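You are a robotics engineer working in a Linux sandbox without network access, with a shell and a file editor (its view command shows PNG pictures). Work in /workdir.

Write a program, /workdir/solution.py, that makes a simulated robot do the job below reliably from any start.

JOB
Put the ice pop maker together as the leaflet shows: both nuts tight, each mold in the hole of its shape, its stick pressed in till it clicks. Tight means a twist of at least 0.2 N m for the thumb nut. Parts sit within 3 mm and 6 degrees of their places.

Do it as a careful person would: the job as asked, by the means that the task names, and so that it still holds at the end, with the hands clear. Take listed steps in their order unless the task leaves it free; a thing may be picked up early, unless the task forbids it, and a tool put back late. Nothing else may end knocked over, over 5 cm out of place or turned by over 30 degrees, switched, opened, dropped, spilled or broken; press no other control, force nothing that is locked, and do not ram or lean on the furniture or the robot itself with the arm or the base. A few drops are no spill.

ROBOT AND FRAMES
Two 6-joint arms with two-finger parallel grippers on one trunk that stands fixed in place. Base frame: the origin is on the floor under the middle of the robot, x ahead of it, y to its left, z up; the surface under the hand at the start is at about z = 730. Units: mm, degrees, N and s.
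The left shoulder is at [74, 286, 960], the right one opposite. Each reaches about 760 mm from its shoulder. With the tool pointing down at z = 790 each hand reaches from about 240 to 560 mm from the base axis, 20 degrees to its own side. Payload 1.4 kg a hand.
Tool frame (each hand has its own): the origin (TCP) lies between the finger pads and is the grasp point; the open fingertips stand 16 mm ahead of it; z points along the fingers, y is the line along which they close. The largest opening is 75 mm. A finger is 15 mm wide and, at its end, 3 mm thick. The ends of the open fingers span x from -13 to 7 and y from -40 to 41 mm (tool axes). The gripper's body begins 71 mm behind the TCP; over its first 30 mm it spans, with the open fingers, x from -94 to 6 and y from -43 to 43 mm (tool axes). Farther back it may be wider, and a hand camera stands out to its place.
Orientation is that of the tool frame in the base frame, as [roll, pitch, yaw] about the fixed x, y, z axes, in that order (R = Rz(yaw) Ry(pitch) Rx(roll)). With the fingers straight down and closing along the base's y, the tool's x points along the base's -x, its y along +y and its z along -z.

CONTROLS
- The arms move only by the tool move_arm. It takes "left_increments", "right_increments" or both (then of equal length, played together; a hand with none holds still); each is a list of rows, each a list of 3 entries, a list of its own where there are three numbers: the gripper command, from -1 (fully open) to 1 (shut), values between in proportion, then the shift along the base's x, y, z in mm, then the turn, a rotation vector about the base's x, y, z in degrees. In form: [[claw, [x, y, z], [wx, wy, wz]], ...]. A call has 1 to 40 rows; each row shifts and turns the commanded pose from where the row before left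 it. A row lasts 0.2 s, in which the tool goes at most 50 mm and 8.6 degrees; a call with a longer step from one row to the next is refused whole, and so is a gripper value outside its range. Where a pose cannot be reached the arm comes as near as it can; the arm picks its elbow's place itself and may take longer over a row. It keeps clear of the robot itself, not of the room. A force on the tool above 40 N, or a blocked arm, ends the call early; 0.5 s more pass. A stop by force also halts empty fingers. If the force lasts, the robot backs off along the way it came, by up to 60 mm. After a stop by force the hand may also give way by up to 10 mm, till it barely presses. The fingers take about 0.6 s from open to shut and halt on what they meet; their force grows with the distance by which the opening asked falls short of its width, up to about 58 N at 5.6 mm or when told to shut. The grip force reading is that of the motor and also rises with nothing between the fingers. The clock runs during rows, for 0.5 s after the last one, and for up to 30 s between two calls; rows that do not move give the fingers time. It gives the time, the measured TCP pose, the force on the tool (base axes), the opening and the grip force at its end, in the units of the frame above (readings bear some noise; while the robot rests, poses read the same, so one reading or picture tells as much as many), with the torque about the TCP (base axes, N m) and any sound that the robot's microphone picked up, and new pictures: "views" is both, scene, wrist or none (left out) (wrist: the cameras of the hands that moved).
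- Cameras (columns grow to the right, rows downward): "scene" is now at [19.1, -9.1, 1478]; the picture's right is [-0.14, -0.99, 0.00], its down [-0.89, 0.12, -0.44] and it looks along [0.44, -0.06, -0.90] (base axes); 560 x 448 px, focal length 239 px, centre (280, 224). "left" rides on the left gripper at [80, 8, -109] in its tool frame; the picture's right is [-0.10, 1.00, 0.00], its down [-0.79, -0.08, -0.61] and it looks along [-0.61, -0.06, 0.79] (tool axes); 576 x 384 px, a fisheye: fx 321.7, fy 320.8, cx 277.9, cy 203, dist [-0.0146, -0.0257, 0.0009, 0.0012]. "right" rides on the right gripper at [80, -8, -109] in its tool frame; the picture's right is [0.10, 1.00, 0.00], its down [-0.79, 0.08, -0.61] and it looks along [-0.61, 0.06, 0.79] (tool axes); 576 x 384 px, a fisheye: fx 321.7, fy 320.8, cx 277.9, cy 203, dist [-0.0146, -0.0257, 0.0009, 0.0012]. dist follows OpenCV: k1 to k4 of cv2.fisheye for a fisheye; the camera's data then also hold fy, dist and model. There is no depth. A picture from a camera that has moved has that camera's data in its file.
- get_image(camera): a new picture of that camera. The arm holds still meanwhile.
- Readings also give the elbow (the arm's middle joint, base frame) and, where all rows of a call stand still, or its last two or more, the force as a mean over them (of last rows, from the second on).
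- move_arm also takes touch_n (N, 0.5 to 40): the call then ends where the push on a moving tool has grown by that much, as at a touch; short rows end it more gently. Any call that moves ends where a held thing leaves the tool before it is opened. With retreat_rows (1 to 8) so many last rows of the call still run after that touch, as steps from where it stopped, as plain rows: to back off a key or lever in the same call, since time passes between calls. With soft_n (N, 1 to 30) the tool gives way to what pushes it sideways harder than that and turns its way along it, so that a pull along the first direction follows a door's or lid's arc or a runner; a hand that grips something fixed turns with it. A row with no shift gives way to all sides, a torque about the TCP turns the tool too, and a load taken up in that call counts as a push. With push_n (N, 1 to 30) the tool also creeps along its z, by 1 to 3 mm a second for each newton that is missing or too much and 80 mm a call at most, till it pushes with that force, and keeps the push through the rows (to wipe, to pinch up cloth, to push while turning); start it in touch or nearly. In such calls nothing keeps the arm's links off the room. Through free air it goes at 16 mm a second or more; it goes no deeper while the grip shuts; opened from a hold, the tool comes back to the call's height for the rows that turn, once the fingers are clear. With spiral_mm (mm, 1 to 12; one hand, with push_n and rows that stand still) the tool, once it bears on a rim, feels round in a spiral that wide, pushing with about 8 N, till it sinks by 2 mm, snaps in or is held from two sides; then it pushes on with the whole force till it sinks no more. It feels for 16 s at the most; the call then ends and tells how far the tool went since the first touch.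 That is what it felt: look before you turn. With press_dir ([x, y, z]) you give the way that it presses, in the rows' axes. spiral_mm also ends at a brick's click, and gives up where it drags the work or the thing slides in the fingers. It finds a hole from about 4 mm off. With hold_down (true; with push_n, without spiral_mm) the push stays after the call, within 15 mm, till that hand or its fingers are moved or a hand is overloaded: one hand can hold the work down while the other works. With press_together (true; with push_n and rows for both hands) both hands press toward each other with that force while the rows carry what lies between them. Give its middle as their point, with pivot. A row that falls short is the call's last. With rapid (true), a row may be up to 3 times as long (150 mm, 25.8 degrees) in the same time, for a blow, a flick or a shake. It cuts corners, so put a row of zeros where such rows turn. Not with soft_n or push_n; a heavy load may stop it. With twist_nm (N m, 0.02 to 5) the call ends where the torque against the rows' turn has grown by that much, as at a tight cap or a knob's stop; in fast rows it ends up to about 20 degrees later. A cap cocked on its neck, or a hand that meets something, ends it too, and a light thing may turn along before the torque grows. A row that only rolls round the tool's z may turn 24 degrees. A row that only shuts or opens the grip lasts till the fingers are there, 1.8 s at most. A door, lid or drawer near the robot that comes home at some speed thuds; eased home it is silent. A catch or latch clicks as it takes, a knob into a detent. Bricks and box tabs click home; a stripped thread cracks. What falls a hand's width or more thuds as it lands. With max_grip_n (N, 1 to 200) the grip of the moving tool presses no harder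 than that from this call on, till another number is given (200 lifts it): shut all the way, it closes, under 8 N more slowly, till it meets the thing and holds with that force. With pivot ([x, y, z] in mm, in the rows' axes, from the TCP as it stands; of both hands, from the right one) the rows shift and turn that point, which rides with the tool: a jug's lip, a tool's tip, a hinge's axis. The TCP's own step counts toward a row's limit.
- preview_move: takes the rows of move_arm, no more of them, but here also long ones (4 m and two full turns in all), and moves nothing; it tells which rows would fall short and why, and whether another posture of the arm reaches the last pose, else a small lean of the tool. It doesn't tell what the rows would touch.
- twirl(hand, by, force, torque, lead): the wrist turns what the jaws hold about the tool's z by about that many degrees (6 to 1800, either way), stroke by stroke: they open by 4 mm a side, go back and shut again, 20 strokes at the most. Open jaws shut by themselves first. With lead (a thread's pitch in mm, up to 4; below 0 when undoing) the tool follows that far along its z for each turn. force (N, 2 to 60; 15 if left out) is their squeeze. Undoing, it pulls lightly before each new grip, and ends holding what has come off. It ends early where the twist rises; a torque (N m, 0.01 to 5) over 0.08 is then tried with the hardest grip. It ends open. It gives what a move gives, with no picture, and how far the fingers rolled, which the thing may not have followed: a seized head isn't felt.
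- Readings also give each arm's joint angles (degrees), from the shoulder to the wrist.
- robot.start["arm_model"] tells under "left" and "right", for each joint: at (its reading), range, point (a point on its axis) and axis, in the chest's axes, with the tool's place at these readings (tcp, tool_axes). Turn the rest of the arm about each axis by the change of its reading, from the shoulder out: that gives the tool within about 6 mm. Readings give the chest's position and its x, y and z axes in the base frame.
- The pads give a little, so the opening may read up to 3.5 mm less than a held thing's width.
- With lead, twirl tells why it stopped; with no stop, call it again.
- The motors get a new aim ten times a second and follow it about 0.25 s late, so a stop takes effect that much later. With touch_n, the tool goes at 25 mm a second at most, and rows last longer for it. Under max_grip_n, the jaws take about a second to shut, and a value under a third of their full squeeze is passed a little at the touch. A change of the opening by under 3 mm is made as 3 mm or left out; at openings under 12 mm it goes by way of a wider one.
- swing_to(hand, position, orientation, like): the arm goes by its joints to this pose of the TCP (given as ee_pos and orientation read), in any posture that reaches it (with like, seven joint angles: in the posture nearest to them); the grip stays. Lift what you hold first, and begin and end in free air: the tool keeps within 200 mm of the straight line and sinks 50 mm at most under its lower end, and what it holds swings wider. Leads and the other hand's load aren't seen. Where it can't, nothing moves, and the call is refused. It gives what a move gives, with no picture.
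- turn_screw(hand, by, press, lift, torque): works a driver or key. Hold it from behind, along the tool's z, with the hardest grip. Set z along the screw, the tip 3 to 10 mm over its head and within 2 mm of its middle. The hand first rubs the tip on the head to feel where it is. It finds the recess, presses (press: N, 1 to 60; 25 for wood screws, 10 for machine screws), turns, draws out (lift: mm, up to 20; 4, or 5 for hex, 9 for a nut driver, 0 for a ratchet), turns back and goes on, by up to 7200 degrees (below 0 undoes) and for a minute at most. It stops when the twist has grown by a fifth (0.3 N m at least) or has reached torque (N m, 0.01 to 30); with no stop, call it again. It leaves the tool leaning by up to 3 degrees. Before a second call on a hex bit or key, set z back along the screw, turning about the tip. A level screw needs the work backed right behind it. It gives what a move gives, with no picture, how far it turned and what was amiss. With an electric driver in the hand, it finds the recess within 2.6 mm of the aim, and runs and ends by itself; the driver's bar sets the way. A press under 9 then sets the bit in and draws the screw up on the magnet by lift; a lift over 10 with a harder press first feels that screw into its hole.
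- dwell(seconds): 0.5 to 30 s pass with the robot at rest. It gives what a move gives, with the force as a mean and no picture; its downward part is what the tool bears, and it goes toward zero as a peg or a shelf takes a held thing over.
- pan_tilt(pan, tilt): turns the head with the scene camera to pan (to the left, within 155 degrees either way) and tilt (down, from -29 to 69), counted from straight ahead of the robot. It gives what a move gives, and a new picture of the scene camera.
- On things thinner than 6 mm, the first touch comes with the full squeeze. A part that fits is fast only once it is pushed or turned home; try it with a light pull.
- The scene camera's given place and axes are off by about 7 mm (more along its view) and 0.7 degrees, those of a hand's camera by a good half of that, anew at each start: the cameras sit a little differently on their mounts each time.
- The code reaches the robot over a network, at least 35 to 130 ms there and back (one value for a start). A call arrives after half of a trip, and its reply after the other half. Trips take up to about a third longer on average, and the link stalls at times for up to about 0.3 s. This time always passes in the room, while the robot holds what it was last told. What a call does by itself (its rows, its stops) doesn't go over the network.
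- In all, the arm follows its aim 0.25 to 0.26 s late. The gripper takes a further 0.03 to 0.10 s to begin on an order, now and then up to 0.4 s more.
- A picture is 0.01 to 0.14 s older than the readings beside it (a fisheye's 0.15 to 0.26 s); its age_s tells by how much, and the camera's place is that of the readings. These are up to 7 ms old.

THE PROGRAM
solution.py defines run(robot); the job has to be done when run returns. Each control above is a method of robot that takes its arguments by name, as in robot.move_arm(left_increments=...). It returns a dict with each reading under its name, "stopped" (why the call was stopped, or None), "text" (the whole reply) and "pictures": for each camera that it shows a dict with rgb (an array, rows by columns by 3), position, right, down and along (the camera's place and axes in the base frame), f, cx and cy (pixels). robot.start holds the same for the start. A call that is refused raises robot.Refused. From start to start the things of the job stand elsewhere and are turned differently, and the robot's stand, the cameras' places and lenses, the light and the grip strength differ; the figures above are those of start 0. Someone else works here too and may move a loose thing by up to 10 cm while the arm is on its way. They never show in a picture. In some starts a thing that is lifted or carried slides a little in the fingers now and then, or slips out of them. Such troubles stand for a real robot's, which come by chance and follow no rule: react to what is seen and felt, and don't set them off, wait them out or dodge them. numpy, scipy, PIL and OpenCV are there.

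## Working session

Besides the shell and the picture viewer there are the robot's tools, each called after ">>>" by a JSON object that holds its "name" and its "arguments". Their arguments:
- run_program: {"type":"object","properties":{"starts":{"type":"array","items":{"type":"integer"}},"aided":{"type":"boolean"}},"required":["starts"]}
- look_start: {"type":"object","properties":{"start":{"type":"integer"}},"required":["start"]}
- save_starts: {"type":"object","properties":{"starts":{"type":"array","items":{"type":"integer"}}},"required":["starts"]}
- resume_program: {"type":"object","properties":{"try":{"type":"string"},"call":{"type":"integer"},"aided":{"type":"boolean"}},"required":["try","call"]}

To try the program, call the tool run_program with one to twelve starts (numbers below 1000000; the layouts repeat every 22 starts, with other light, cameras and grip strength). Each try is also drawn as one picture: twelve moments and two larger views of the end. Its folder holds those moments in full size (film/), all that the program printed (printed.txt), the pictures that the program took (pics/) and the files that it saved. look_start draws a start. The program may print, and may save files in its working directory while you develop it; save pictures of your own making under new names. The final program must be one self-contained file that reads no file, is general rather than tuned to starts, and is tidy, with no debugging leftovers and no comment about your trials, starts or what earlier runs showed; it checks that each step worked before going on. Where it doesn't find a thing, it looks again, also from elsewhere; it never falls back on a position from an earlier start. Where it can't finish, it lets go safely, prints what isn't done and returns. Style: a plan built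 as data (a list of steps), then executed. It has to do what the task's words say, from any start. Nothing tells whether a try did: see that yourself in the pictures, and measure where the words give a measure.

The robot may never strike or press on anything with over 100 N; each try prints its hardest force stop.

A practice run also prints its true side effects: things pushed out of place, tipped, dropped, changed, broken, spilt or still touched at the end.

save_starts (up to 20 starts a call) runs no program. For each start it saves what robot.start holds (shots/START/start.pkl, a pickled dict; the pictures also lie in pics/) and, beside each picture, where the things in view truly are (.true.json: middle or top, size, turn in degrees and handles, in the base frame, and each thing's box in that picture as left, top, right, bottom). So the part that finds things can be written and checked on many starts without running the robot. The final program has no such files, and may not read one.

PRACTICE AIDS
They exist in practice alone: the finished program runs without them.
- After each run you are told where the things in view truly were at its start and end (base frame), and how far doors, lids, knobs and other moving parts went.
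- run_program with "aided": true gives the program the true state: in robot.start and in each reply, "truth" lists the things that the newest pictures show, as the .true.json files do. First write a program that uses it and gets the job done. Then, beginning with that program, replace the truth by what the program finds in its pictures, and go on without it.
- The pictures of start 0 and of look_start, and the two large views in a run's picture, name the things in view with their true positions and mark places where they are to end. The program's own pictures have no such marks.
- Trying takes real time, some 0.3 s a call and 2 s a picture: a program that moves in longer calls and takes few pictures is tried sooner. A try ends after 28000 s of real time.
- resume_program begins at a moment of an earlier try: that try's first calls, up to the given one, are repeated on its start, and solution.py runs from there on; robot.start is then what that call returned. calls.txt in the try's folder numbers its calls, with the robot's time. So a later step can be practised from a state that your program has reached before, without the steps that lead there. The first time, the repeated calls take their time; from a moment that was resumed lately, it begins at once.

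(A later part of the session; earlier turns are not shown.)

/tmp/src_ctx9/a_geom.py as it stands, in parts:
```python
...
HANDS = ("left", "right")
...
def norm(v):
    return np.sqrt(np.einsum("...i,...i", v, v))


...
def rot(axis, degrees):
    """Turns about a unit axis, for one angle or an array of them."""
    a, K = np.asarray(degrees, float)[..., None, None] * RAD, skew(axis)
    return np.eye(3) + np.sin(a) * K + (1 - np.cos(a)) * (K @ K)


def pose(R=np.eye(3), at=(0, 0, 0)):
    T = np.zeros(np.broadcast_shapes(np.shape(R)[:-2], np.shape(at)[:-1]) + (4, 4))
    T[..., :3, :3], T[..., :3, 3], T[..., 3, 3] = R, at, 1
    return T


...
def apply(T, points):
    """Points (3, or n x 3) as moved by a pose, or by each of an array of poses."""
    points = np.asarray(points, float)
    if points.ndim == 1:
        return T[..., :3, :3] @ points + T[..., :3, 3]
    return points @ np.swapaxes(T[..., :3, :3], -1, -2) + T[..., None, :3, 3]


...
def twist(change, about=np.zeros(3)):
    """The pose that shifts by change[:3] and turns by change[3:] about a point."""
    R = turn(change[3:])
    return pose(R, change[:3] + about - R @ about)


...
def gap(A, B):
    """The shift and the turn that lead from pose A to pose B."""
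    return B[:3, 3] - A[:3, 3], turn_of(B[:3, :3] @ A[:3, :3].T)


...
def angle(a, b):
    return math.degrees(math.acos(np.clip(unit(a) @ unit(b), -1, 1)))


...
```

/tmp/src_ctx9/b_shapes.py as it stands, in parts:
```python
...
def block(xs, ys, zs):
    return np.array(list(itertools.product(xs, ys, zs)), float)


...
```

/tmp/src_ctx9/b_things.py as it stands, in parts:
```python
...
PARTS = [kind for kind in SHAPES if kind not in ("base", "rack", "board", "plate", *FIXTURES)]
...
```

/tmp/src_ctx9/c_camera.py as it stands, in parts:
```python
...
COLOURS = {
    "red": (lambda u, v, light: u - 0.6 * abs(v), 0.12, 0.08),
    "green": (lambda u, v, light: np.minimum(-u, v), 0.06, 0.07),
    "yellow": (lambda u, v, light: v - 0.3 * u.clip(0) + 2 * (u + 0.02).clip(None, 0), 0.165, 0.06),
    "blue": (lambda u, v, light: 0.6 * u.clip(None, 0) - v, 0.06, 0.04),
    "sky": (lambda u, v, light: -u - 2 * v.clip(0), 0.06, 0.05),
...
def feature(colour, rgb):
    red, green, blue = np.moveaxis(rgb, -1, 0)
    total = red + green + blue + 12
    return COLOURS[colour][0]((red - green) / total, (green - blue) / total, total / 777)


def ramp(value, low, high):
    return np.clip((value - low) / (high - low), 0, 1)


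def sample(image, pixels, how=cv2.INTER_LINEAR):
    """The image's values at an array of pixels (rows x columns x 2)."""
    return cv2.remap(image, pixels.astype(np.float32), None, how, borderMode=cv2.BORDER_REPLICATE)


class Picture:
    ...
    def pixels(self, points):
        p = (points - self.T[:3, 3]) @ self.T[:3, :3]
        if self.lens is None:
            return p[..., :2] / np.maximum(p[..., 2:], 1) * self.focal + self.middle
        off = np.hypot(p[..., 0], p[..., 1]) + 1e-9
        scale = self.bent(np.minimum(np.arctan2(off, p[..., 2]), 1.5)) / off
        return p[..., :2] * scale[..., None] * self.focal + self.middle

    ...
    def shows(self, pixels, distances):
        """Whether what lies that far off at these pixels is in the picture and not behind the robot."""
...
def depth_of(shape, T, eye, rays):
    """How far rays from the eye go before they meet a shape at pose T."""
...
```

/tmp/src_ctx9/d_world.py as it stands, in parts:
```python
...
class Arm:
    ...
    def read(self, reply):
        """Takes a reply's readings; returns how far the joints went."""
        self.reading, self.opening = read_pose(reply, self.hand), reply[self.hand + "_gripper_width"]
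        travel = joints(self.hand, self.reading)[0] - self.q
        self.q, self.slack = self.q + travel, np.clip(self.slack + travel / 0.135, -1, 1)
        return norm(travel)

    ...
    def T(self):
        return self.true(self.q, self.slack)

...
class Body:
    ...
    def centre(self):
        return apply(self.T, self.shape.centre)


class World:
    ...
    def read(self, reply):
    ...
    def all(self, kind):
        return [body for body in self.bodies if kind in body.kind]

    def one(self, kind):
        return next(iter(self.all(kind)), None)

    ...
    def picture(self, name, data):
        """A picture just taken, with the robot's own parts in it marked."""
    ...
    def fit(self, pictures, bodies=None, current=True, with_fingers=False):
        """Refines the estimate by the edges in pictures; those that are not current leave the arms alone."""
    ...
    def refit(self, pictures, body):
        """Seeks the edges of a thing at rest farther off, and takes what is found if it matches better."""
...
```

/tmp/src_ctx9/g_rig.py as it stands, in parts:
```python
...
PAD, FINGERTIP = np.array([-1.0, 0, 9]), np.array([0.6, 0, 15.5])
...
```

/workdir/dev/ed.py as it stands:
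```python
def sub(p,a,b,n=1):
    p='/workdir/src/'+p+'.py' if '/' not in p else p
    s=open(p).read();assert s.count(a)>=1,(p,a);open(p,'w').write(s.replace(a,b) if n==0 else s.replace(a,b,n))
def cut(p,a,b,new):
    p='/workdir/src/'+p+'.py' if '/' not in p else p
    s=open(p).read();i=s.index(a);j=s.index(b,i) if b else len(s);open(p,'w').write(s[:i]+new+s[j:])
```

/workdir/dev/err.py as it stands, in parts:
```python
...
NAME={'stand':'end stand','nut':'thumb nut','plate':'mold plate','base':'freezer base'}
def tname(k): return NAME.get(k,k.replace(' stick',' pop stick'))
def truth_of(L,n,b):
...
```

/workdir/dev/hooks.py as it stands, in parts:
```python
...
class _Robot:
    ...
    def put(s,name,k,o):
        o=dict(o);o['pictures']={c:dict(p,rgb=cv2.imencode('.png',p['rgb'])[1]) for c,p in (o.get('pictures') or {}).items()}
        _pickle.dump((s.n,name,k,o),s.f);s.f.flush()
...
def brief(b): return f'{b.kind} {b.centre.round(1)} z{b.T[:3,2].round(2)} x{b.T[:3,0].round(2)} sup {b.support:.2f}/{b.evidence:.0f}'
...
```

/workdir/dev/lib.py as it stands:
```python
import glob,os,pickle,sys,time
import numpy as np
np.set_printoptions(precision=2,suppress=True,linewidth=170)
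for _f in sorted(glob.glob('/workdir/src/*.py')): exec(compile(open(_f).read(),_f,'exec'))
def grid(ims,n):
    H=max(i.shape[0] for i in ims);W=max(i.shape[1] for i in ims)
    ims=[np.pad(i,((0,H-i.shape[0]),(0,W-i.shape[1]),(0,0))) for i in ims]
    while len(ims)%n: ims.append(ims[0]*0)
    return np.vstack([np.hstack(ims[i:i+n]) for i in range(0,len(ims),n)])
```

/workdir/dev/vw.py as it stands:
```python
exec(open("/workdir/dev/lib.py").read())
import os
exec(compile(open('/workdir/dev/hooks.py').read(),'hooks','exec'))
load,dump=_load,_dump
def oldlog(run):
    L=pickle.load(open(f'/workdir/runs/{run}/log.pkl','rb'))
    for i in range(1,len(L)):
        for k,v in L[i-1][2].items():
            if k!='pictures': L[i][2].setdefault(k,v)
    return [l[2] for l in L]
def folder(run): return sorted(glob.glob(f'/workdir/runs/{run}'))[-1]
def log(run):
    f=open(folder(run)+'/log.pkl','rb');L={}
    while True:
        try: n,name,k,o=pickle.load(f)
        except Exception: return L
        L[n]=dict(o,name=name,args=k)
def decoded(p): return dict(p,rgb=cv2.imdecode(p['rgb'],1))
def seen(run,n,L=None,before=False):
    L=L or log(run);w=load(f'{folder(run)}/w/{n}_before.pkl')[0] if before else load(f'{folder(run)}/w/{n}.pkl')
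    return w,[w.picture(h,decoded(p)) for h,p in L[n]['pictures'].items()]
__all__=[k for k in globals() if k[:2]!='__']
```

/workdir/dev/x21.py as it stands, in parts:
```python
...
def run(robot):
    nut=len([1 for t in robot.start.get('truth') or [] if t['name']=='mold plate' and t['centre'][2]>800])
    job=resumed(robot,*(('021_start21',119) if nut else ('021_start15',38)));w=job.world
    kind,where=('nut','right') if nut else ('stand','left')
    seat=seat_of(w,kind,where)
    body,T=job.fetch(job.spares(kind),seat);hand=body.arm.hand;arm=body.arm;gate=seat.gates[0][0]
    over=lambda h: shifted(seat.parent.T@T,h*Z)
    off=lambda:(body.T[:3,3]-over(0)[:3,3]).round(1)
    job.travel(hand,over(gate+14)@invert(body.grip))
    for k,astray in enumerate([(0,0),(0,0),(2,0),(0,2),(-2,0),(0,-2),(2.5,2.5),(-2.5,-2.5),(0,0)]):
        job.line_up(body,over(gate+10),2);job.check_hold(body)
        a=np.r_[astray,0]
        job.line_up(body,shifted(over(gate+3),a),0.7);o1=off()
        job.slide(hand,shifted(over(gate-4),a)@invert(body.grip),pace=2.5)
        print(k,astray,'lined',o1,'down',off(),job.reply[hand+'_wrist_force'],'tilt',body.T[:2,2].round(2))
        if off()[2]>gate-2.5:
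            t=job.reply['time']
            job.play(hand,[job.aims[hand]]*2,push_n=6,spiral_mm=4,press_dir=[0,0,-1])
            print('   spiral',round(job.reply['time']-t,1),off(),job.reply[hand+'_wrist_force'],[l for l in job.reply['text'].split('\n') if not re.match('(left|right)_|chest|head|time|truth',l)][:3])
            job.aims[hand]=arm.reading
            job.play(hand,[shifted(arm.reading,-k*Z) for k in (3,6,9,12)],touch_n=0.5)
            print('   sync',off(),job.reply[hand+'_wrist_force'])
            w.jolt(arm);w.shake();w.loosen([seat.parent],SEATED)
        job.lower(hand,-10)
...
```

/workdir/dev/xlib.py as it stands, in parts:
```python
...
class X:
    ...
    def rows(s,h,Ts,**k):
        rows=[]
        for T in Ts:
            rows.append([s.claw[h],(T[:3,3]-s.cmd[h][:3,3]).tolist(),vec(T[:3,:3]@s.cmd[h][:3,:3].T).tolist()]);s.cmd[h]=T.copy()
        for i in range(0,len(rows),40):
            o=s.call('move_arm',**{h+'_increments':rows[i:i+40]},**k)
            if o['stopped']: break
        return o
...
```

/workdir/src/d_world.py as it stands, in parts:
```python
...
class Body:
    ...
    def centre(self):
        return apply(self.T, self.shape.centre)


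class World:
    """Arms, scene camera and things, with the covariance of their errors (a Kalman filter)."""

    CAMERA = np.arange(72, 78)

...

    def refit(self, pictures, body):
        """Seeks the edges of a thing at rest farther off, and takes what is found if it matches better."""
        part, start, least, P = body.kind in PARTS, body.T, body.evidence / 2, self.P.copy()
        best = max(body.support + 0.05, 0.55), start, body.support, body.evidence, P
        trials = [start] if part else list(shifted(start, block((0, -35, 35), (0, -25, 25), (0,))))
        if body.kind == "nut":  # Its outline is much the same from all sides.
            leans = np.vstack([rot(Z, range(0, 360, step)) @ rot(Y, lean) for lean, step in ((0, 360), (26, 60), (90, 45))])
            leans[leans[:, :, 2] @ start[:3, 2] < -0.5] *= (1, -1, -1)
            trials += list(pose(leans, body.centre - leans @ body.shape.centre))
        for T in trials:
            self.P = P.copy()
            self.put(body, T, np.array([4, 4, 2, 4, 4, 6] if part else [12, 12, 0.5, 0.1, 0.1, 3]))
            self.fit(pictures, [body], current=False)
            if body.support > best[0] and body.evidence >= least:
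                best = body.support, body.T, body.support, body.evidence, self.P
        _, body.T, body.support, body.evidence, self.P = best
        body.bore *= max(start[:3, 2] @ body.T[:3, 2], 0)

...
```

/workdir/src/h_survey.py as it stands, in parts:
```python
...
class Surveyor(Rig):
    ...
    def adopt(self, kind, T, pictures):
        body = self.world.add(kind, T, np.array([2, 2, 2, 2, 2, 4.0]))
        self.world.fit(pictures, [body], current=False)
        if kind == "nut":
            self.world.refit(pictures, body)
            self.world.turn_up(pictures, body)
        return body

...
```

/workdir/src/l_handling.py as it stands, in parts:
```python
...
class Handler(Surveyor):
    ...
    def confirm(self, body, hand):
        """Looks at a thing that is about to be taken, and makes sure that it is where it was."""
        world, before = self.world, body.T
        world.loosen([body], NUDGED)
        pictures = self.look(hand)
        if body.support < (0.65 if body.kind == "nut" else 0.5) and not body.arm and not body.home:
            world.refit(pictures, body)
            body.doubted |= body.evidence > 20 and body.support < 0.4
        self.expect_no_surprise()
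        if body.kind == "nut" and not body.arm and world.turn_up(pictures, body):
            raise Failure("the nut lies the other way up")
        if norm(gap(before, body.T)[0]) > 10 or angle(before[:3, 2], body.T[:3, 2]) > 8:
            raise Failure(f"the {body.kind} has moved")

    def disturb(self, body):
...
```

```bash
cd /workdir/dev; export OMP_NUM_THREADS=1; cat sh.py; python3 - <<'E'
from vw import *
for n in range(669,694):
    f=f'/workdir/runs/032_start25/w/{n}.pkl'
    if os.path.exists(f):
        print(n,[brief(b) for b in load(f).all('nut') if not b.home])
E
python3 sh.py 032_start25 0.8 n3 669-681
```

```text
# sh.py RUN scale [raw] calls... -> v/a.png
from vw import *
run,sc=sys.argv[1],float(sys.argv[2]);L=log(run);ims=[];args=sys.argv[3:];raw='raw' in args;crop=None;cols=None
for a in args:
    if a=='raw': continue
    if a[0]=='c': x0,y0,x1,y1=map(int,a[1:].split(','));crop=(576-x1,384-y1,576-x0,384-y0);continue
    if a[0]=='n': cols=int(a[1:]);continue
    for n in ([n for n in L if L[n]['pictures'] and int(a.split('-')[0])<=n<=int(a.split('-')[-1])]):
        if os.path.exists(f'{folder(run)}/w/{n}.pkl'):
            w,pics=seen(run,n,L)
        else: w=World(L[n]);pics=[w.picture(h,decoded(p)) for h,p in L[n]['pictures'].items()]
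        if raw: w.bodies=[]
        for c in pics:
            im=overlay(w,c,sc,crop)[:int(384*sc)].copy();cv2.putText(im,f'{n}{c.name[0]}',(5,20),0,.7,(0,255,255),2);ims.append(im)
cv2.imwrite('/workdir/v/a.png',grid(ims,cols or max(1,min(len(ims),1750//ims[0].shape[1]))))
669 ['nut [ 415.5 -333.4  748. ] z[ 0.01 -0.02  1.  ] x[-1.    0.08  0.01] sup 0.00/0']
671 ['nut [ 416.5 -333.7  747.9] z[ 0.01 -0.02  1.  ] x[-1.    0.08  0.01] sup 0.54/44']
673 ['nut [ 419.  -331.5  746.1] z[-0.57 -0.81  0.14] x[-0.08 -0.11 -0.99] sup 0.61/28']
675 ['nut [ 416.9 -333.2  747.7] z[0.   0.01 1.  ] x[ 1.   -0.01 -0.  ] sup 0.64/44']
677 ['nut [ 416.1 -333.7  746.9] z[-0.46 -0.88  0.13] x[-0.09 -0.1  -0.99] sup 0.51/42']
679 ['nut [ 417.3 -333.4  747.5] z[0.01 0.02 1.  ] x[ 0.99  0.1  -0.01] sup 0.60/44']
681 ['nut [ 416.5 -332.5  746.4] z[0.03 0.01 1.  ] x[ 1.    0.08 -0.03] sup 0.70/51']
683 ['nut [ 417.6 -332.7  747.2] z[0.02 0.01 1.  ] x[ 1.   -0.02 -0.02] sup 0.62/44']
685 ['nut [ 420.1 -335.2  745.9] z[-0.66  0.74  0.12] x[-0.09  0.08 -0.99] sup 0.64/27']
687 ['nut [ 416.6 -332.3  744.9] z[-0.76 -0.65 -0.03] x[ 0.02  0.02 -1.  ] sup 0.46/31']
689 ['nut [ 416.  -333.3  747. ] z[0.   0.02 1.  ] x[ 1. -0. -0.] sup 0.63/49']
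691 ['nut [ 417.7 -333.3  747.2] z[0.01 0.   1.  ] x[ 1.   -0.05 -0.01] sup 0.48/46']
693 ['nut [ 415.1 -333.6  748. ] z[-0.37 -0.91  0.17] x[-0.03 -0.17 -0.98] sup 0.39/41']
```

View /workdir/v/a.png

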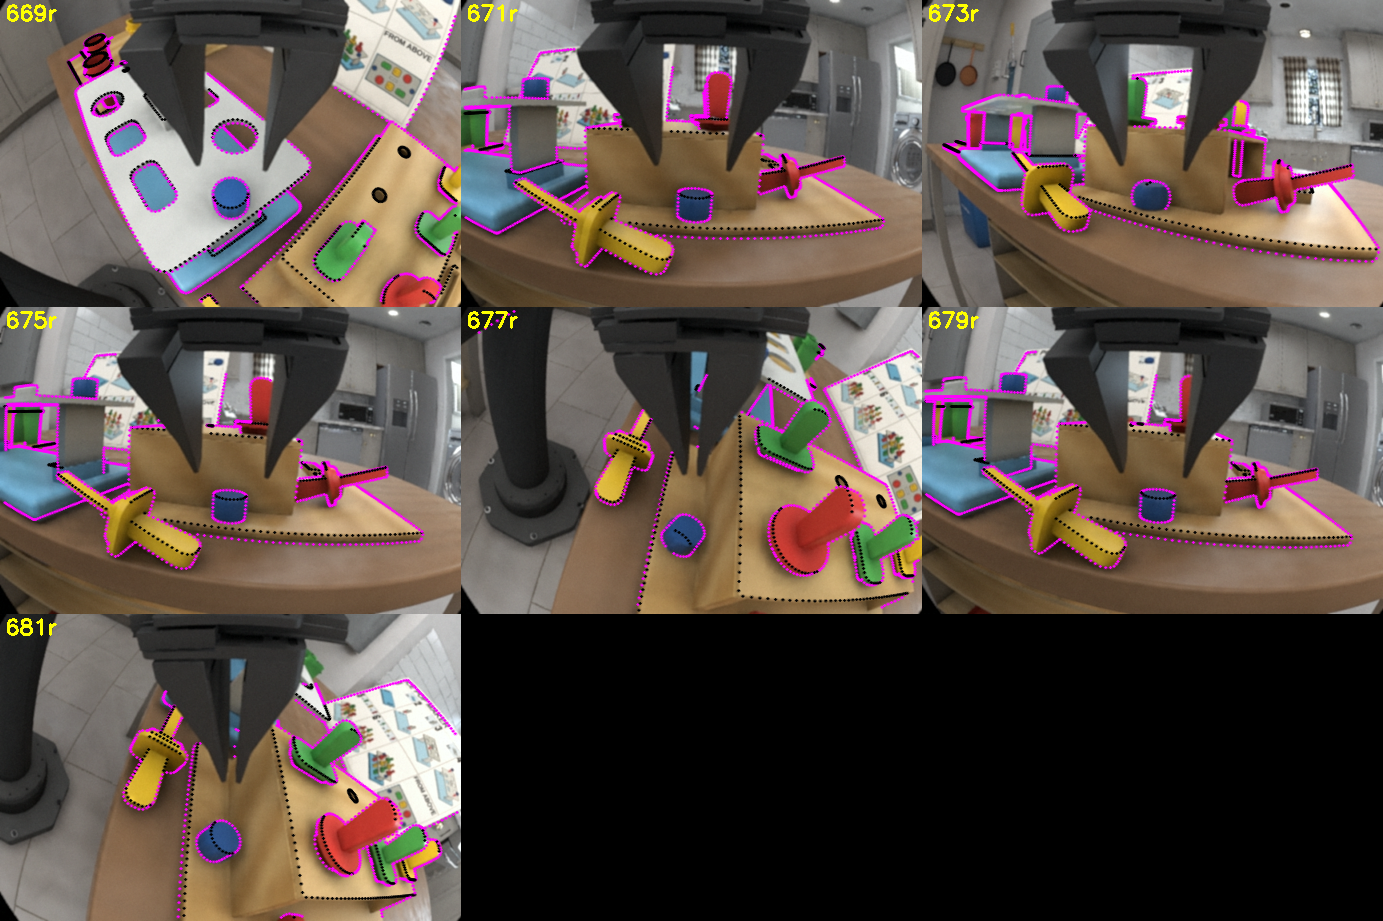

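```bash
cd /workdir/dev; export OMP_NUM_THREADS=1 OPENBLAS_NUM_THREADS=1; cat tr.py; sed -n 100,174p ../src/c_camera.py; cat > t81.py <<'E'
# collect nut confirm pictures
from vw import *
import re
out=[]
for d in sorted(glob.glob('/workdir/runs/0[23]*_start*')):
    run=os.path.basename(d)
    if int(run[:3])<28 or not os.path.exists(d+'/out.txt'): continue
    ms=[(int(m[1]),np.array(m[2].split(),float)) for m in re.finditer(r'\[(\d+)\] (?:pinch|nudge) nut at \[([^\]]*)\]',open(d+'/out.txt').read())]
    if not ms: continue
    L=log(run)
    for n,c in ms:
        k=[k for k in L if k>n and L[k]['pictures']][0]
        if k>n+8 or not os.path.exists(f'{d}/w/{k}_before.pkl'): continue
        w=load(f'{d}/w/{k}.pkl');b=min(w.all('nut'),key=lambda b:norm(b.centre-c))
        if b.arm: continue
        tr=[t for t in L[k].get('truth',[]) if 'nut' in str(t)]
        out.append((run,k,c,L[k]['pictures'],tr))
    del L
pickle.dump(out,open('/tmp/nuts.pkl','wb'));print(len(out),out[0][4])
E
python3 t81.py
```

```text
# tr.py RUN a-b pattern : truth at calls (only changes)
from vw import *
import re
L=log(sys.argv[1]);a,b=map(int,(sys.argv[2].split('-')*2)[:2]);last=set()
for n in L:
    if a<=n<=b and L[n].get('truth') and L[n]['pictures']:
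        s=[f"{t['name']} {[int(v) for v in t['centre']]} y{t['yaw']:.0f} t{t.get('tilt')}" for t in L[n]['truth'] if re.search(sys.argv[3],t['name'])]
        new=[x for x in s if x not in last];last|=set(s)
        if new: print(n,'; '.join(new))
class Edges:
    """The edges of a shape that a picture should show: outlines, and borders of lit top faces."""

    def __init__(self, picture, shape, T, others):
        self.picture, self.shape = picture, shape
        eye = picture.T[:3, 3]
        to_eye = apply(invert(T), eye) - shape.points
        front_a, front_b = (to_eye * shape.faces_a).sum(1) > 0, (to_eye * shape.faces_b).sum(1) > 0
        up_a, up_b = shape.faces_a @ T[2, :3], shape.faces_b @ T[2, :3]
        outline = front_a != front_b
        lit = (np.maximum(up_a * front_a, up_b * front_b) > 0.8) & (abs(up_a - up_b) > 0.6)
        i = np.flatnonzero(outline | lit)
        points = apply(T, shape.points[i])
        shown = picture.shows(picture.pixels(points), norm(points - eye))
        i, points = i[shown], points[shown]
        distance, rays = norm(points - eye), unit(points - eye)
        darker = (shape.faces_a[i] - shape.faces_b[i]) * np.sign(up_b - up_a)[i, None]
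        away = np.where(outline[i, None], shape.faces_a[i] + shape.faces_b[i], darker) @ T[:3, :3].T
        across = np.cross(rays, shape.tangents[i] @ T[:3, :3].T)
        spacing = norm(across) * shape.shares[i] * shape.step * picture.focal[0] / distance
        across = unit(across) * np.sign((across * away).sum(1))[:, None]
        outer = unit(rays + across * 2.5 / picture.focal[0])
        seen = depth_of(shape, T, eye, rays) > distance - 1.5
        behind = depth_of(shape, T, eye, outer)
        alike = np.isfinite(behind)
        for other, T_other in others:
            j = np.flatnonzero(seen)
            both = depth_of(other, T_other, eye, np.vstack([rays[j], outer[j]])).reshape(2, -1)
            seen[j] = (both[0] > distance[j] - 1.5) & (both[1] > distance[j] - 8)
            alike[j] = np.where(both[1] < behind[j], other.colour == shape.colour, alike[j])
            behind[j] = np.minimum(behind[j], both[1])
        by_colour = outline[i] & ~alike
        self.index, self.by_colour = i, by_colour
        self.across, self.weights = across @ T[:3, :3], np.minimum(spacing / 4, 1.0)
        self.keep(seen & (by_colour | lit[i]))

    def keep(self, which):
        self.index, self.by_colour = self.index[which], self.by_colour[which]
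        self.across, self.weights = self.across[which], self.weights[which]

    def search(self, T, covariance, limit):
        """Looks across each edge for steps of the right kind, as far as the pose is in doubt."""
        picture, shape = self.picture, self.shape
        points = apply(T, shape.points[self.index])
        pixels = picture.pixels(points)
        slopes = np.stack([picture.pixels(points + 0.01 * axis) - pixels for axis in (X, Y, Z)], 2) / 0.01
        along = unit((slopes @ (shape.tangents[self.index] @ T[:3, :3].T)[..., None])[..., 0])
        normal = along[:, ::-1] * (1, -1)
        normal *= np.sign((normal * (slopes @ (self.across @ T[:3, :3].T)[..., None])[..., 0]).sum(1))[:, None]
        slopes = (normal[..., None] * slopes).sum(1)
        J = self.jacobian = np.c_[slopes, np.cross(points - apply(T, shape.centre), slopes) * RAD, self.by_colour]
        self.reach = math.ceil(np.clip(2.2 * np.sqrt(np.percentile((J @ covariance * J).sum(1), 90)), 3, limit))
        offsets = np.arange(-self.reach - 2.5, self.reach + 2.6, 0.5)
        line = pixels[:, None] + normal[:, None] * offsets[:, None]
        rgb = sum(sample(picture.rgb, line + along[:, None] * aside, cv2.INTER_CUBIC) for aside in (-1.2, 0, 1.2)) / 3
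        rgb = rgb.clip(0)
        step = rgb[:, 5:-3] - rgb[:, 3:-5]
        strength = np.where(self.by_colour[:, None], norm(step), -step.sum(2) / math.sqrt(3))
        value, (least, drop) = feature(shape.colour, rgb), COLOURS[shape.colour][1:]
        inside, outside = value[:, 1:-9], value[:, 9:-1]
        gate = np.where(self.by_colour[:, None], ramp(inside - outside, drop / 2, drop), 1.0)
        gate *= ramp(np.maximum(inside, value[:, 3:-7]), least - drop / 2, least)
        gate *= picture.shows(line[:, 5:-5], norm(points - picture.T[:3, 3])[:, None])
        before, peak, after = strength[:, :-2], strength[:, 1:-1], strength[:, 2:]
        top = (peak > before) & (peak >= after)
        self.found = offsets[5:-5] + top * 0.25 * (before - after) / np.minimum(before - 2 * peak + after, -1e-6)
        self.trust = top * gate * ramp(peak, 3, 12) * (1 + peak / 30)
        best = np.argsort(-self.trust, axis=1)[:, :6]
        self.found, self.trust = np.take_along_axis(self.found, best, 1), np.take_along_axis(self.trust, best, 1)

    def match(self, expected, spread):
        """Where each edge most likely lies, given where it is expected, and its weight."""
        odds = self.trust * np.exp(-0.5 * ((self.found - expected[:, None]) / spread) ** 2)
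        total = odds.sum(1) + 1e-9
        return (odds * self.found).sum(1) / total, self.weights * total / (total + 0.25)
78 [{'name': 'thumb nut', 'centre': [344.0, -421.0, 747.0], 'size': [27.0, 27.0, 19.0], 'yaw': 93.0, 'tilt': 0, 'foot_top_z': [738.0, 757.0]}, {'name': 'thumb nut', 'centre': [282.0, -386.0, 744.0], 'size': [27.0, 27.0, 19.0], 'yaw': -65.0, 'tilt': 20, 'foot_top_z': [728.0, 759.0]}]
```

```bash
cd /workdir/dev; export OMP_NUM_THREADS=1 OPENBLAS_NUM_THREADS=1; cat > t82.py <<'E'
from vw import *
D=pickle.load(open('/tmp/nuts.pkl','rb'));part=int(sys.argv[1]);res=[]
def mismatch(w,pic,b):
    eye=pic.T[:3,3];r=int(24*pic.focal[0]/norm(b.centre-eye));px=block(np.arange(-r,r+1),np.arange(-r,r+1),(0,))[:,:2]+pic.pixels(b.centre[None])[0]
    rays=pic.rays(px);d=norm(b.centre-eye);ok=pic.shows(px,d-10)
    for o in w.bodies:
        if o is not b: ok&=depth_of(o.shape,o.T,eye,rays)>d-14
    least,drop=COLOURS['blue'][1:]
    blue=ramp(feature('blue',sample(pic.rgb,px[None]))[0]-least,-drop/3,drop/3)
    m=np.isfinite(depth_of(b.shape,b.T,eye,rays))
    return abs(m-blue)[ok].sum()/max(blue[ok].sum(),1)
for run,k,c,pics,tr in D[part::2]:
    w=load(f'/workdir/runs/{run}/w/{k}.pkl');b=min(w.all('nut'),key=lambda b:norm(b.centre-c))
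    t=min(tr,key=lambda t:norm(np.array(t['centre'])-c)) if tr else None
    tilt=t['tilt'] if t and norm(np.array(t['centre'])-c)<20 else None
    P=[w.picture(h,decoded(p)) for h,p in pics.items()];P0=w.P.copy();c=b.centre
    leans=np.vstack([rot(Z,range(0,360,step))@rot(Y,lean) for lean,step in ((0,360),(26,60),(90,45))]);rows=[]
    for R in leans:
        w.P=P0.copy();w.put(b,pose(R,c-R@b.shape.centre),np.array([4,4,2,4,4,6.]));w.fit(P,[b],current=False)
        rows.append((angle(b.T[:3,2],Z),b.support,b.evidence,mismatch(w,P[0],b),b.centre[2]))
    res.append((run,k,tilt,np.array(rows)))
pickle.dump(res,open(f'/tmp/nutres{part}.pkl','wb'))
E
python3 t82.py 0 & python3 t82.py 1; wait; cat > t83.py <<'E'
import pickle,numpy as np
R=sorted(pickle.load(open('/tmp/nutres0.pkl','rb'))+pickle.load(open('/tmp/nutres1.pkl','rb')),key=lambda r:r[:2])
def good(t,tr): t=min(t,180-t);tr=min(tr,180-tr);return abs(t-tr)<10
M={'sup':lambda r:r[:,1],'cnt':lambda r:r[:,2]*(r[:,1]-.3),'mis':lambda r:-r[:,3],'both':lambda r:r[:,1]-3*r[:,3],'b2':lambda r:r[:,2]*(r[:,1]-.3)/r[:,2].max()-2*r[:,3]}
for m,f in M.items():
    bad=[(run[:3]+run[9:],k,tr,int(r[f(r).argmax(),0])) for run,k,tr,r in R if tr is not None and not good(r[f(r).argmax(),0],tr)]
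    print(m,len(bad),bad[:14])
print(sum(r[2] is not None for r in R))
for run,k,tr,r in R:
    if tr is not None and (tr>5 or '32_start25' in run):
        g=np.array([good(t,tr) for t in r[:,0]]);print(run,k,tr,'true',r[g][r[g,3].argmin()].round(2) if g.any() else None,'other',r[~g][r[~g,3].argmin()].round(2))
E
python3 t83.py
```

```text
sup 18 [('02818', 239, 0, 26), ('0283', 297, 0, 96), ('02916', 123, 0, 37), ('03011', 254, 0, 10), ('03011', 277, 0, 29), ('0308', 224, 0, 16), ('0320', 271, 0, 26), ('0320', 277, 0, 39), ('03225', 671, 0, 83), ('03225', 675, 0, 96), ('03225', 679, 0, 96), ('03225', 683, 0, 83), ('03225', 685, 0, 89), ('03225', 687, 0, 85)]
cnt 4 [('0283', 297, 0, 99), ('03225', 671, 0, 83), ('03225', 691, 0, 81), ('0326', 252, 0, 17)]
mis 31 [('0281', 231, 0, 20), ('02818', 239, 0, 26), ('02818', 259, 0, 22), ('0283', 297, 0, 80), ('0285', 300, 0, 24), ('02914', 306, 0, 16), ('02917', 152, 0, 36), ('0296', 265, 0, 14), ('0296', 283, 0, 20), ('0296', 303, 0, 22), ('03010', 206, 0, 19), ('03011', 254, 0, 10), ('03020', 245, 0, 16), ('0308', 224, 0, 10)]
both 17 [('02818', 239, 0, 26), ('0283', 297, 0, 99), ('03010', 206, 0, 19), ('03011', 254, 0, 10), ('03011', 277, 0, 29), ('0308', 224, 0, 18), ('0320', 277, 0, 39), ('03225', 671, 0, 83), ('03225', 673, 0, 22), ('03225', 675, 0, 29), ('03225', 679, 0, 29), ('03225', 683, 0, 83), ('03225', 685, 0, 20), ('03225', 691, 0, 81)]
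b2 7 [('0283', 297, 0, 99), ('03011', 254, 0, 10), ('0308', 224, 0, 10), ('03225', 671, 0, 83), ('03225', 683, 0, 83), ('03225', 691, 0, 81), ('0326', 252, 0, 17)]
78
028_start1 211 20 true [1.9770e+01 8.0000e-01 4.2270e+01 8.0000e-02 7.4438e+02] other [8.7910e+01 5.6000e-01 4.0280e+01 1.1000e-01 7.4347e+02]
028_start3 211 21 true [1.7160e+01 7.3000e-01 4.8900e+01 7.0000e-02 7.4237e+02] other [9.1440e+01 5.8000e-01 4.2940e+01 8.0000e-02 7.4177e+02]
028_start5 146 23 true [2.2640e+01 7.4000e-01 4.5290e+01 9.0000e-02 7.4406e+02] other [8.0580e+01 5.1000e-01 4.2040e+01 1.2000e-01 7.4641e+02]
028_start5 252 33 true [2.7790e+01 7.7000e-01 4.0920e+01 8.0000e-02 7.4685e+02] other [2.1310e+01 6.8000e-01 4.5200e+01 9.0000e-02 7.4667e+02]
029_start17 231 25 true [2.1840e+01 6.2000e-01 4.4360e+01 9.0000e-02 7.4743e+02] other [8.9000e+00 5.7000e-01 4.4660e+01 1.1000e-01 7.5019e+02]
029_start17 234 25 true [1.9630e+01 6.2000e-01 4.4490e+01 8.0000e-02 7.5083e+02] other [9.1700e+00 6.1000e-01 4.3640e+01 9.0000e-02 7.5466e+02]
029_start21 281 87 true [9.2240e+01 6.1000e-01 3.8240e+01 1.3000e-01 7.4503e+02] other [1.8450e+01 5.4000e-01 4.7370e+01 1.8000e-01 7.4137e+02]
030_start11 174 20 true [1.575e+01 7.000e-01 4.748e+01 7.000e-02 7.434e+02] other [9.3540e+01 5.6000e-01 4.3410e+01 9.0000e-02 7.4218e+02]
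032_start25 578 21 true [1.589e+01 7.600e-01 4.801e+01 7.000e-02 7.431e+02] other [1.0140e+01 5.4000e-01 4.7740e+01 9.0000e-02 7.4319e+02]
032_start25 671 0 true [7.3900e+00 5.5000e-01 4.3660e+01 1.0000e-01 7.4829e+02] other [8.3660e+01 6.7000e-01 3.0280e+01 8.0000e-02 7.4645e+02]
032_start25 673 0 true [8.200e-01 8.100e-01 3.213e+01 1.600e-01 7.482e+02] other [2.2030e+01 7.6000e-01 2.3220e+01 9.0000e-02 7.4757e+02]
032_start25 675 0 true [6.770e+00 5.700e-01 4.364e+01 1.100e-01 7.476e+02] other [2.9840e+01 7.1000e-01 2.5590e+01 7.0000e-02 7.4884e+02]
032_start25 677 0 true [1.6600e+00 6.6000e-01 4.9320e+01 1.0000e-01 7.4641e+02] other [2.2810e+01 4.8000e-01 4.2550e+01 1.0000e-01 7.4561e+02]
032_start25 679 0 true [6.4400e+00 5.6000e-01 4.3760e+01 1.0000e-01 7.4854e+02] other [2.9680e+01 7.3000e-01 2.4260e+01 9.0000e-02 7.4821e+02]
032_start25 681 0 true [1.2700e+00 7.1000e-01 5.1090e+01 6.0000e-02 7.4657e+02] other [9.1410e+01 6.1000e-01 3.8270e+01 6.0000e-02 7.4621e+02]
032_start25 683 0 true [7.4000e+00 5.5000e-01 4.4210e+01 9.0000e-02 7.4822e+02] other [8.3830e+01 7.1000e-01 2.8560e+01 7.0000e-02 7.4649e+02]
032_start25 685 0 true [8.600e-01 7.400e-01 4.224e+01 1.400e-01 7.470e+02] other [2.0030e+01 6.8000e-01 2.2450e+01 1.1000e-01 7.4675e+02]
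032_start25 687 0 true [8.6000e-01 6.9000e-01 4.2350e+01 1.7000e-01 7.4706e+02] other [2.4220e+01 6.4000e-01 2.3510e+01 2.1000e-01 7.4738e+02]
032_start25 689 0 true [1.6000e+00 6.5000e-01 4.9200e+01 6.0000e-02 7.4787e+02] other [1.5990e+01 6.2000e-01 4.4710e+01 6.0000e-02 7.5099e+02]
032_start25 691 0 true [9.4300e+00 5.4000e-01 4.4690e+01 9.0000e-02 7.4856e+02] other [9.8600e+01 6.9000e-01 3.4740e+01 6.0000e-02 7.4762e+02]
032_start25 693 0 true [4.0400e+00 7.9000e-01 4.4610e+01 8.0000e-02 7.4585e+02] other [2.7120e+01 7.1000e-01 3.4740e+01 7.0000e-02 7.5025e+02]
032_start4 147 24 true [1.9220e+01 7.3000e-01 4.8370e+01 7.0000e-02 7.4325e+02] other [8.9330e+01 5.8000e-01 4.2700e+01 1.0000e-01 7.4222e+02]
```

```bash
cd /workdir/dev; export OMP_NUM_THREADS=1 OPENBLAS_NUM_THREADS=1; cat > /tmp/e1.py <<'E'
from ed import *
sub('d_world','''    def refit(self, pictures, body):
        """Seeks the edges of a thing at rest farther off, and takes what is found if it matches better."""
        part, start, least, P = body.kind in PARTS, body.T, body.evidence / 2, self.P.copy()
        best = max(body.support + 0.05, 0.55), start, body.support, body.evidence, P
''','''    def refit(self, pictures, body, margin=1.3):
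        """Seeks the edges of a thing at rest farther off, and takes what is found if it matches clearly better."""
        part, start, P = body.kind in PARTS, body.T, self.P.copy()
        best = margin * max(body.merit, 0.1 * body.evidence), start, body.support, body.evidence, P
''')
sub('d_world','''            if body.support > best[0] and body.evidence >= least:
                best = body.support, body.T, body.support, body.evidence, self.P
''','''            if body.support > 0.55 and body.merit > best[0]:
                best = body.merit, body.T, body.support, body.evidence, self.P
''')
sub('d_world','''        return apply(self.T, self.shape.centre)

''','''        return apply(self.T, self.shape.centre)

    @property
    def merit(self):
        return self.evidence * (self.support - 0.3)

''')
sub('h_survey','''            self.world.refit(pictures, body)
            self.world.turn_up''','''            self.world.refit(pictures, body, 1.05)
            self.world.turn_up''')
sub('h_survey','''        world.fit(pictures, [body], current=False)
        if body.support > 0.55 and body.evidence > 40:
''','''        world.fit(pictures, [body], current=False)
        if body.kind == "nut" and not body.home:
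            world.refit(pictures, body, 1.05)
        if body.support > 0.55 and body.evidence > 40:
''')
sub('l_handling','''        if body.support < (0.65 if body.kind == "nut" else 0.5) and not body.arm and not body.home:
''','''        wanted = 0.65 if body.kind == "nut" and self.whim < 1 else 0.5
        if body.support < wanted and not body.arm and not body.home:
''')
sub('l_handling','''        if norm(gap(before, body.T)[0]) > 10 or angle(before[:3, 2], body.T[:3, 2]) > 8:
''','''        if norm(gap(before, body.T)[0]) > 10 or angle(before[:3, 2], body.T[:3, 2]) > 8:
            body.doubted |= body.kind == "nut" and not body.arm and not body.home
''')
E
PYTHONPATH=. python3 /tmp/e1.py; grep -v ' low \[' ../runs/032_start25/out.txt | sed -n '/place right stand #0/,/place top plate/p' | cut -c1-130 | head -50; python3 tr.py 032_start25 234-330 'stand|base' | cut -c1-150 | head; python3 sh.py 032_start25 0.9 n3 235-275
```

```text
== [234] t=481.6 cpu=135 place right stand #0
  [234] pinch stand at [ 637. -445.  781.] right w12 z56 t30 c0.2 exit [ 0.  0. 25.]
  [241] pinch -> opening 11.2
  [244] take -> sup 0.44/70 off plan [-6.7  0.5 -0.8  0.1 -3.   0. ]
  [244] insert t27
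  [252] feel_for -> -0.4 [2.2, -0.2, 0.7]
  [266] feel_for -> -3.0 [-2.0, 0.4, 0.7]
  [280] feel_for -> 14.5 [0.3, 0.3, 7.4]
  [292] feel_for -> 14.4 [2.0, -2.0, 5.1]
  [305] feel_for -> 17.0 [2.5, 0.3, 7.3]
  [318] feel_for -> 3.7 [2.2, -0.6, 4.1]
place right stand, attempt 1: the stand does not go in
== [324] t=651.7 cpu=139 place right stand #1
  [324] insert t30
  [335] feel_for -> 11.4 [0.7, -1.5, 4.9]
  [348] feel_for -> 12.0 [1.0, -0.5, 5.8]
  [365] feel_for -> -1.5 [-5.4, 0.7, 5.6]
  [381] feel_for -> 8.9 [0.0, -0.7, 6.3]
  [393] feel_for -> 11.8 [1.2, 0.9, 4.9]
  [405] feel_for -> 12.6 [1.8, -0.1, 5.1]
place right stand, attempt 2: the stand does not go in
== [406] t=798.9 cpu=140 place right stand #2
  [406] insert t33
  [419] feel_for -> 13.7 [-0.3, -2.7, 6.3]
  [436] feel_for -> 15.8 [0.3, 0.1, 7.0]
  [454] feel_for -> 15.8 [-0.3, -0.2, 7.8]
  [468] feel_for -> 19.4 [0.0, -0.1, 7.9]
  [490] feel_for -> 6.9 [-4.8, 0.2, 11.5]
  [510] feel_for -> 5.7 [-6.9, 0.7, 12.3]
place right stand, attempt 3: the stand does not go in
  [512] lay_aside stand [ 439.2 -192.8  864.4] z[-0.03  0.02  1.  ] x[ 0.14  0.99 -0.02] sup 0.67/68
  [512] put_down stand [ 573. -145.  730.] [0. 0. 1.]
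  [520] put_down -> stand [ 590.1 -131.8  773.2] z[0.   0.01 1.  ] x[-0.76  0.65 -0.  ] sup 0.64/86
== [520] t=996.1 cpu=143 place right stand #3
  [520] pinch stand at [ 590. -132.  773.] right w12 z56 t30 c0.7 exit [ 0.  0. 25.]
  [527] pinch -> opening 11.2
  [530] take -> sup 0.72/54 off plan [-4.1  1.3  1.9 -0.6 -5.1  0.2]
  [530] insert t25
  [542] insert -> [ 3.2 -0.7  0.3]
  [546] set_in -> [ 0.8 -0.4  0.5] sup 0.80/73
== [546] t=1030.4 cpu=144 place top plate #0
234 freezer base [430, -71, 747] y-100 t0; end stand [450, 46, 794] y-99 t0; end stand [635, -450, 782] y-90 t0
244 end stand [636, -449, 804] y-90 t0
246 end stand [412, -186, 820] y-99 t4
257 end stand [410, -186, 811] y-100 t7
271 freezer base [431, -71, 747] y-99 t0; end stand [450, 45, 794] y-99 t0; end stand [418, -186, 810] y-100 t3
284 end stand [425, -189, 808] y-100 t2
296 end stand [427, -186, 810] y-100 t1
309 end stand [429, -189, 808] y-100 t3
326 end stand [422, -187, 810] y-99 t2
```

View /workdir/v/a.png

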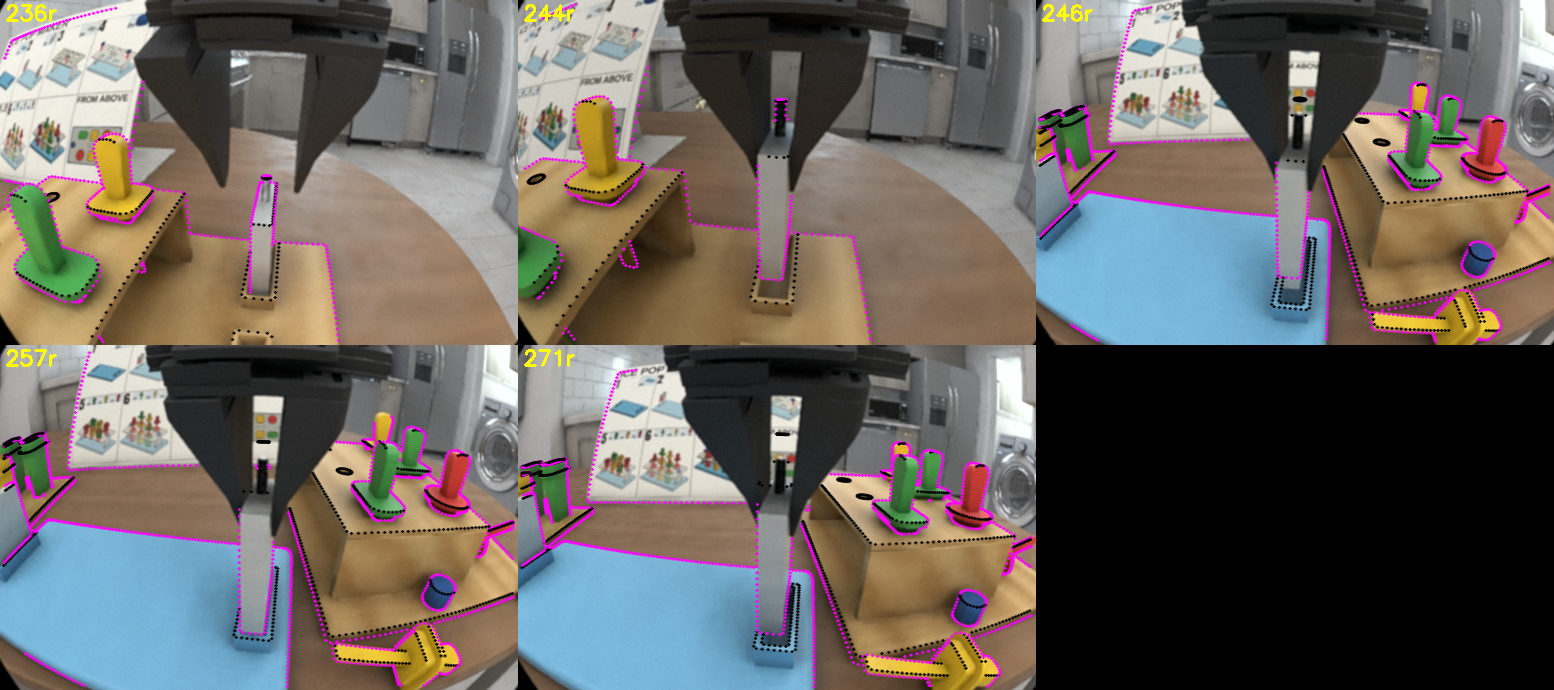

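```bash
cd /workdir/dev; export OMP_NUM_THREADS=1 OPENBLAS_NUM_THREADS=1; cat > t84.py <<'E'
# error of held parts (relative to the error of the base) at each look
from vw import *
out=[]
for d in sorted(glob.glob('/workdir/runs/03[02]_start*'))[int(sys.argv[1])::2]:
    run=os.path.basename(d);L=log(run)
    for k in L:
        if not L[k]['pictures'] or not os.path.exists(f'{d}/w/{k}.pkl'): continue
        w=load(f'{d}/w/{k}.pkl');h=list(L[k]['pictures'])[0];b=w.arms[h].load if h in HANDS else None
        if not b: continue
        tr=L[k].get('truth',[]);name={'stand':'end stand','plate':'mold plate','nut':'thumb nut'}.get(b.kind,b.kind.replace('stick','pop stick'))
        me=[t for t in tr if t['name']==name and norm(np.array(t['centre'])-b.centre)<35];ref=[t for t in tr if t['name']=='freezer base']
        if me and ref and norm(b.centre-w.one('base').centre)<220:
            me=min(me,key=lambda t:norm(np.array(t['centre'])-b.centre))
            e=(b.centre-me['centre'])-(w.one('base').centre-ref[0]['centre'])
            out.append((run,k,b.kind,e,angle(b.T[:3,2],Z)-me['tilt'],b.support,b.evidence,h,L[k]['pictures'],me,ref[0]))
    del L
pickle.dump(out,open(f'/tmp/held{sys.argv[1]}.pkl','wb'))
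E
python3 t84.py 0 & python3 t84.py 1; wait; cat > t85.py <<'E'
import pickle,numpy as np
R=sorted(pickle.load(open('/tmp/held0.pkl','rb'))+pickle.load(open('/tmp/held1.pkl','rb')),key=lambda r:r[:2])
for fam in ('stand','plate','nut','mold','stick'):
    r=[x for x in R if x[2].endswith(fam) and not (x[0]=='032_start25' and 250<x[1]<530)];e=np.array([np.linalg.norm(x[3][:2]) for x in r])
    print(fam,len(r),'lateral pct',np.percentile(e,[50,90,97]).round(1),'tilt',np.percentile([abs(x[4]) for x in r],[50,90,97]).round(1),[(x[0][1:3]+'_'+x[0][9:],x[1],round(v,1)) for x,v in zip(r,e.tolist()) if v>3.5][:12])
E
python3 t85.py; for d in ../runs/03[02]_start*; do echo -n "$(basename $d) $(grep -c feel_for $d/out.txt); "; done
```

```text
stand 38 lateral pct [1.2 1.9 2.6] tilt [1.4 2.5 3.4] []
plate 12 lateral pct [0.7 1.  1. ] tilt [0.2 0.3 0.4] []
nut 42 lateral pct [0.8 1.3 1.7] tilt [1.6 5.3 6.5] []
mold 157 lateral pct [0.9 2.1 2.4] tilt [0.4 0.9 1.5] [('30_11', 556, 11.6), ('30_11', 591, 4.1), ('32_38', 415, 4.2)]
stick 117 lateral pct [1.  1.7 2.7] tilt [0.4 1.  1.7] [('30_8', 595, 3.8), ('32_0', 639, 7.8)]
030_start10 14; 030_start11 13; 030_start16 11; 030_start20 7; 030_start7 8; 030_start8 5; 032_start0 10; 032_start25 26; 032_start36 11; 032_start38 8; 032_start4 10; 032_start6 12; 
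```

```bash
cd /workdir/dev; export OMP_NUM_THREADS=1 OPENBLAS_NUM_THREADS=1; cat > t86.py <<'E'
from vw import *
R=sorted(pickle.load(open('/tmp/held0.pkl','rb'))+pickle.load(open('/tmp/held1.pkl','rb')),key=lambda r:r[:2])
sel=[r for r in R if (r[0],r[1]) in [('032_start25',246),('032_start25',257),('032_start25',271),('032_start25',326),('030_start11',556),('030_start11',591),('032_start0',639),('030_start8',595),('032_start38',415)]]+[r for r in R if r[2]=='stand'][:8]
for run,k,kind,e,dt,sup,ev,h,pics,me,ref in sel:
    w=load(f'/workdir/runs/{run}/w/{k}.pkl');P=[w.picture(h,decoded(p)) for h,p in pics.items()];a=w.arms[h];b=a.load
    err=lambda:((b.centre-me['centre'])-(w.one('base').centre-ref['centre'])).round()
    print(run,k,kind,err(),round(dt),f'{sup:.2f}/{ev:.0f} m{ev*(sup-.3):.0f}',end=' | ')
    T0,P0,res=b.T,w.P.copy(),[]
    for d in [(0,0,0)]+[(7*math.cos(t),7*math.sin(t),0) for t in np.arange(6)*np.pi/3]+[(0,0,8),(0,0,-8)]:
        w.P=P0.copy();ax=a.T[:3,:3];T=twist(np.r_[ax@(d[0],0,d[1]),ax@(0,d[2],0)],apply(a.T,PAD))@T0
        w.put(b,T,np.array([3,.4,3,1,5,1.]),a,ax,apply(a.T,PAD));w.fit(P,[b],current=False);res.append((b.merit,b.support,err(),angle(b.T[:3,2],Z)-me['tilt']))
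    res.sort(key=lambda r:-r[0]);print(*[f'm{m:.0f} {s:.2f} {e} {t:.0f};' for m,s,e,t in res[:3]])
E
python3 t86.py
```

```text
030_start11 556 flat mold [ 1. 12. 10.] 24 0.54/51 m12 | m14 0.47 [0. 7. 7.] 19; m14 0.55 [1. 6. 7.] 24; m13 0.47 [1. 9. 7.] 19;
030_start11 591 flat mold [-1. -4. -1.] 2 0.66/23 m8 | m15 0.73 [-1. -5. -0.] 1; m12 0.53 [-1. -7. -1.] 1; m12 0.53 [-1. -3. -0.] 1;
030_start8 595 square stick [-1.  4. -1.] 1 0.60/88 m27 | m27 0.61 [-1.  3. -1.] 1; m27 0.60 [-1.  4. -1.] 1; m27 0.60 [-1.  5. -1.] 1;
032_start0 639 round stick [ 0.  8. -1.] -2 0.72/83 m35 | m42 0.83 [ 0.  0. -1.] 0; m42 0.82 [ 0.  1. -1.] 0; m41 0.80 [ 0.  1. -1.] 1;
032_start25 246 stand [ 1. -1.  7.] -1 0.68/63 m24 | m36 0.80 [ 2. -1. -1.] -2; m35 0.79 [ 1. -1. -0.] -3; m35 0.78 [ 0. -1. -0.] -3;
032_start25 257 stand [-4. -0.  9.] 4 0.74/63 m28 | m35 0.75 [-1. -1.  1.] -5; m33 0.73 [ 0. -1.  0.] -3; m29 0.77 [-3. -1.  9.] 9;
032_start25 271 stand [-10.   1.  11.] -3 0.73/65 m28 | m29 0.69 [-5.  0.  1.] 2; m27 0.71 [-10.   1.  11.] -3; m27 0.72 [-11.   1.  12.] -3;
032_start25 326 stand [-9.  1. 11.] 3 0.74/65 m28 | m35 0.78 [-0. -0. -0.] -1; m34 0.76 [-1. -0.  0.] -0; m29 0.74 [-9.  1. 11.] 3;
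032_start38 415 square mold [-1. -4. -2.] 0 0.66/134 m48 | m50 0.67 [-1. -6. -2.] 0; m49 0.67 [-1. -6. -3.] 0; m49 0.67 [-1. -6. -3.] 0;
030_start10 40 stand [-0.  1. -1.] -1 0.80/70 m36 | m37 0.82 [-4.  1.  4.] -2; m37 0.82 [-1.  1.  1.] -2; m36 0.82 [-1.  1.  1.] -2;
030_start10 70 stand [1. 0. 0.] -1 0.83/71 m38 | m38 0.82 [1. 0. 1.] -2; m37 0.83 [0. 0. 1.] -2; m37 0.82 [1. 0. 1.] -2;
030_start11 87 stand [-1.  1.  2.] 0 0.81/34 m17 | m17 0.84 [-6.  1.  5.] -0; m17 0.80 [-4.  1.  3.] 3; m16 0.80 [-2.  1.  2.] 0;
030_start11 100 stand [-2. -0.  3.] -1 0.82/35 m18 | m19 0.84 [-1. -0.  1.] 1; m19 0.84 [-4. -0.  3.] 1; m18 0.88 [ 3. -0. -0.] -1;
030_start11 126 stand [-0.  1.  5.] 2 0.68/73 m28 | m35 0.79 [ 1.  1. -2.] 1; m34 0.80 [ 1.  1. -1.] 1; m33 0.78 [ 0.  1. -1.] 1;
030_start16 75 stand [ 1.  1. -3.] -3 0.66/73 m26 | m30 0.71 [-2.  0.  1.] -2; m28 0.70 [ 2.  1. -5.] -2; m26 0.66 [ 1.  1. -3.] -3;
030_start16 84 stand [ 2.  1. -5.] -1 0.57/71 m19 | m24 0.64 [ 2.  1. -5.] -1; m24 0.61 [-2.  0.  1.] -2; m23 0.61 [-2.  0.  1.] -2;
030_start16 113 stand [ 1.  0. -1.] -1 0.81/72 m36 | m37 0.81 [ 0.  0. -1.] -0; m37 0.81 [ 0.  0. -1.] -0; m37 0.81 [ 0.  0. -1.] -0;
```

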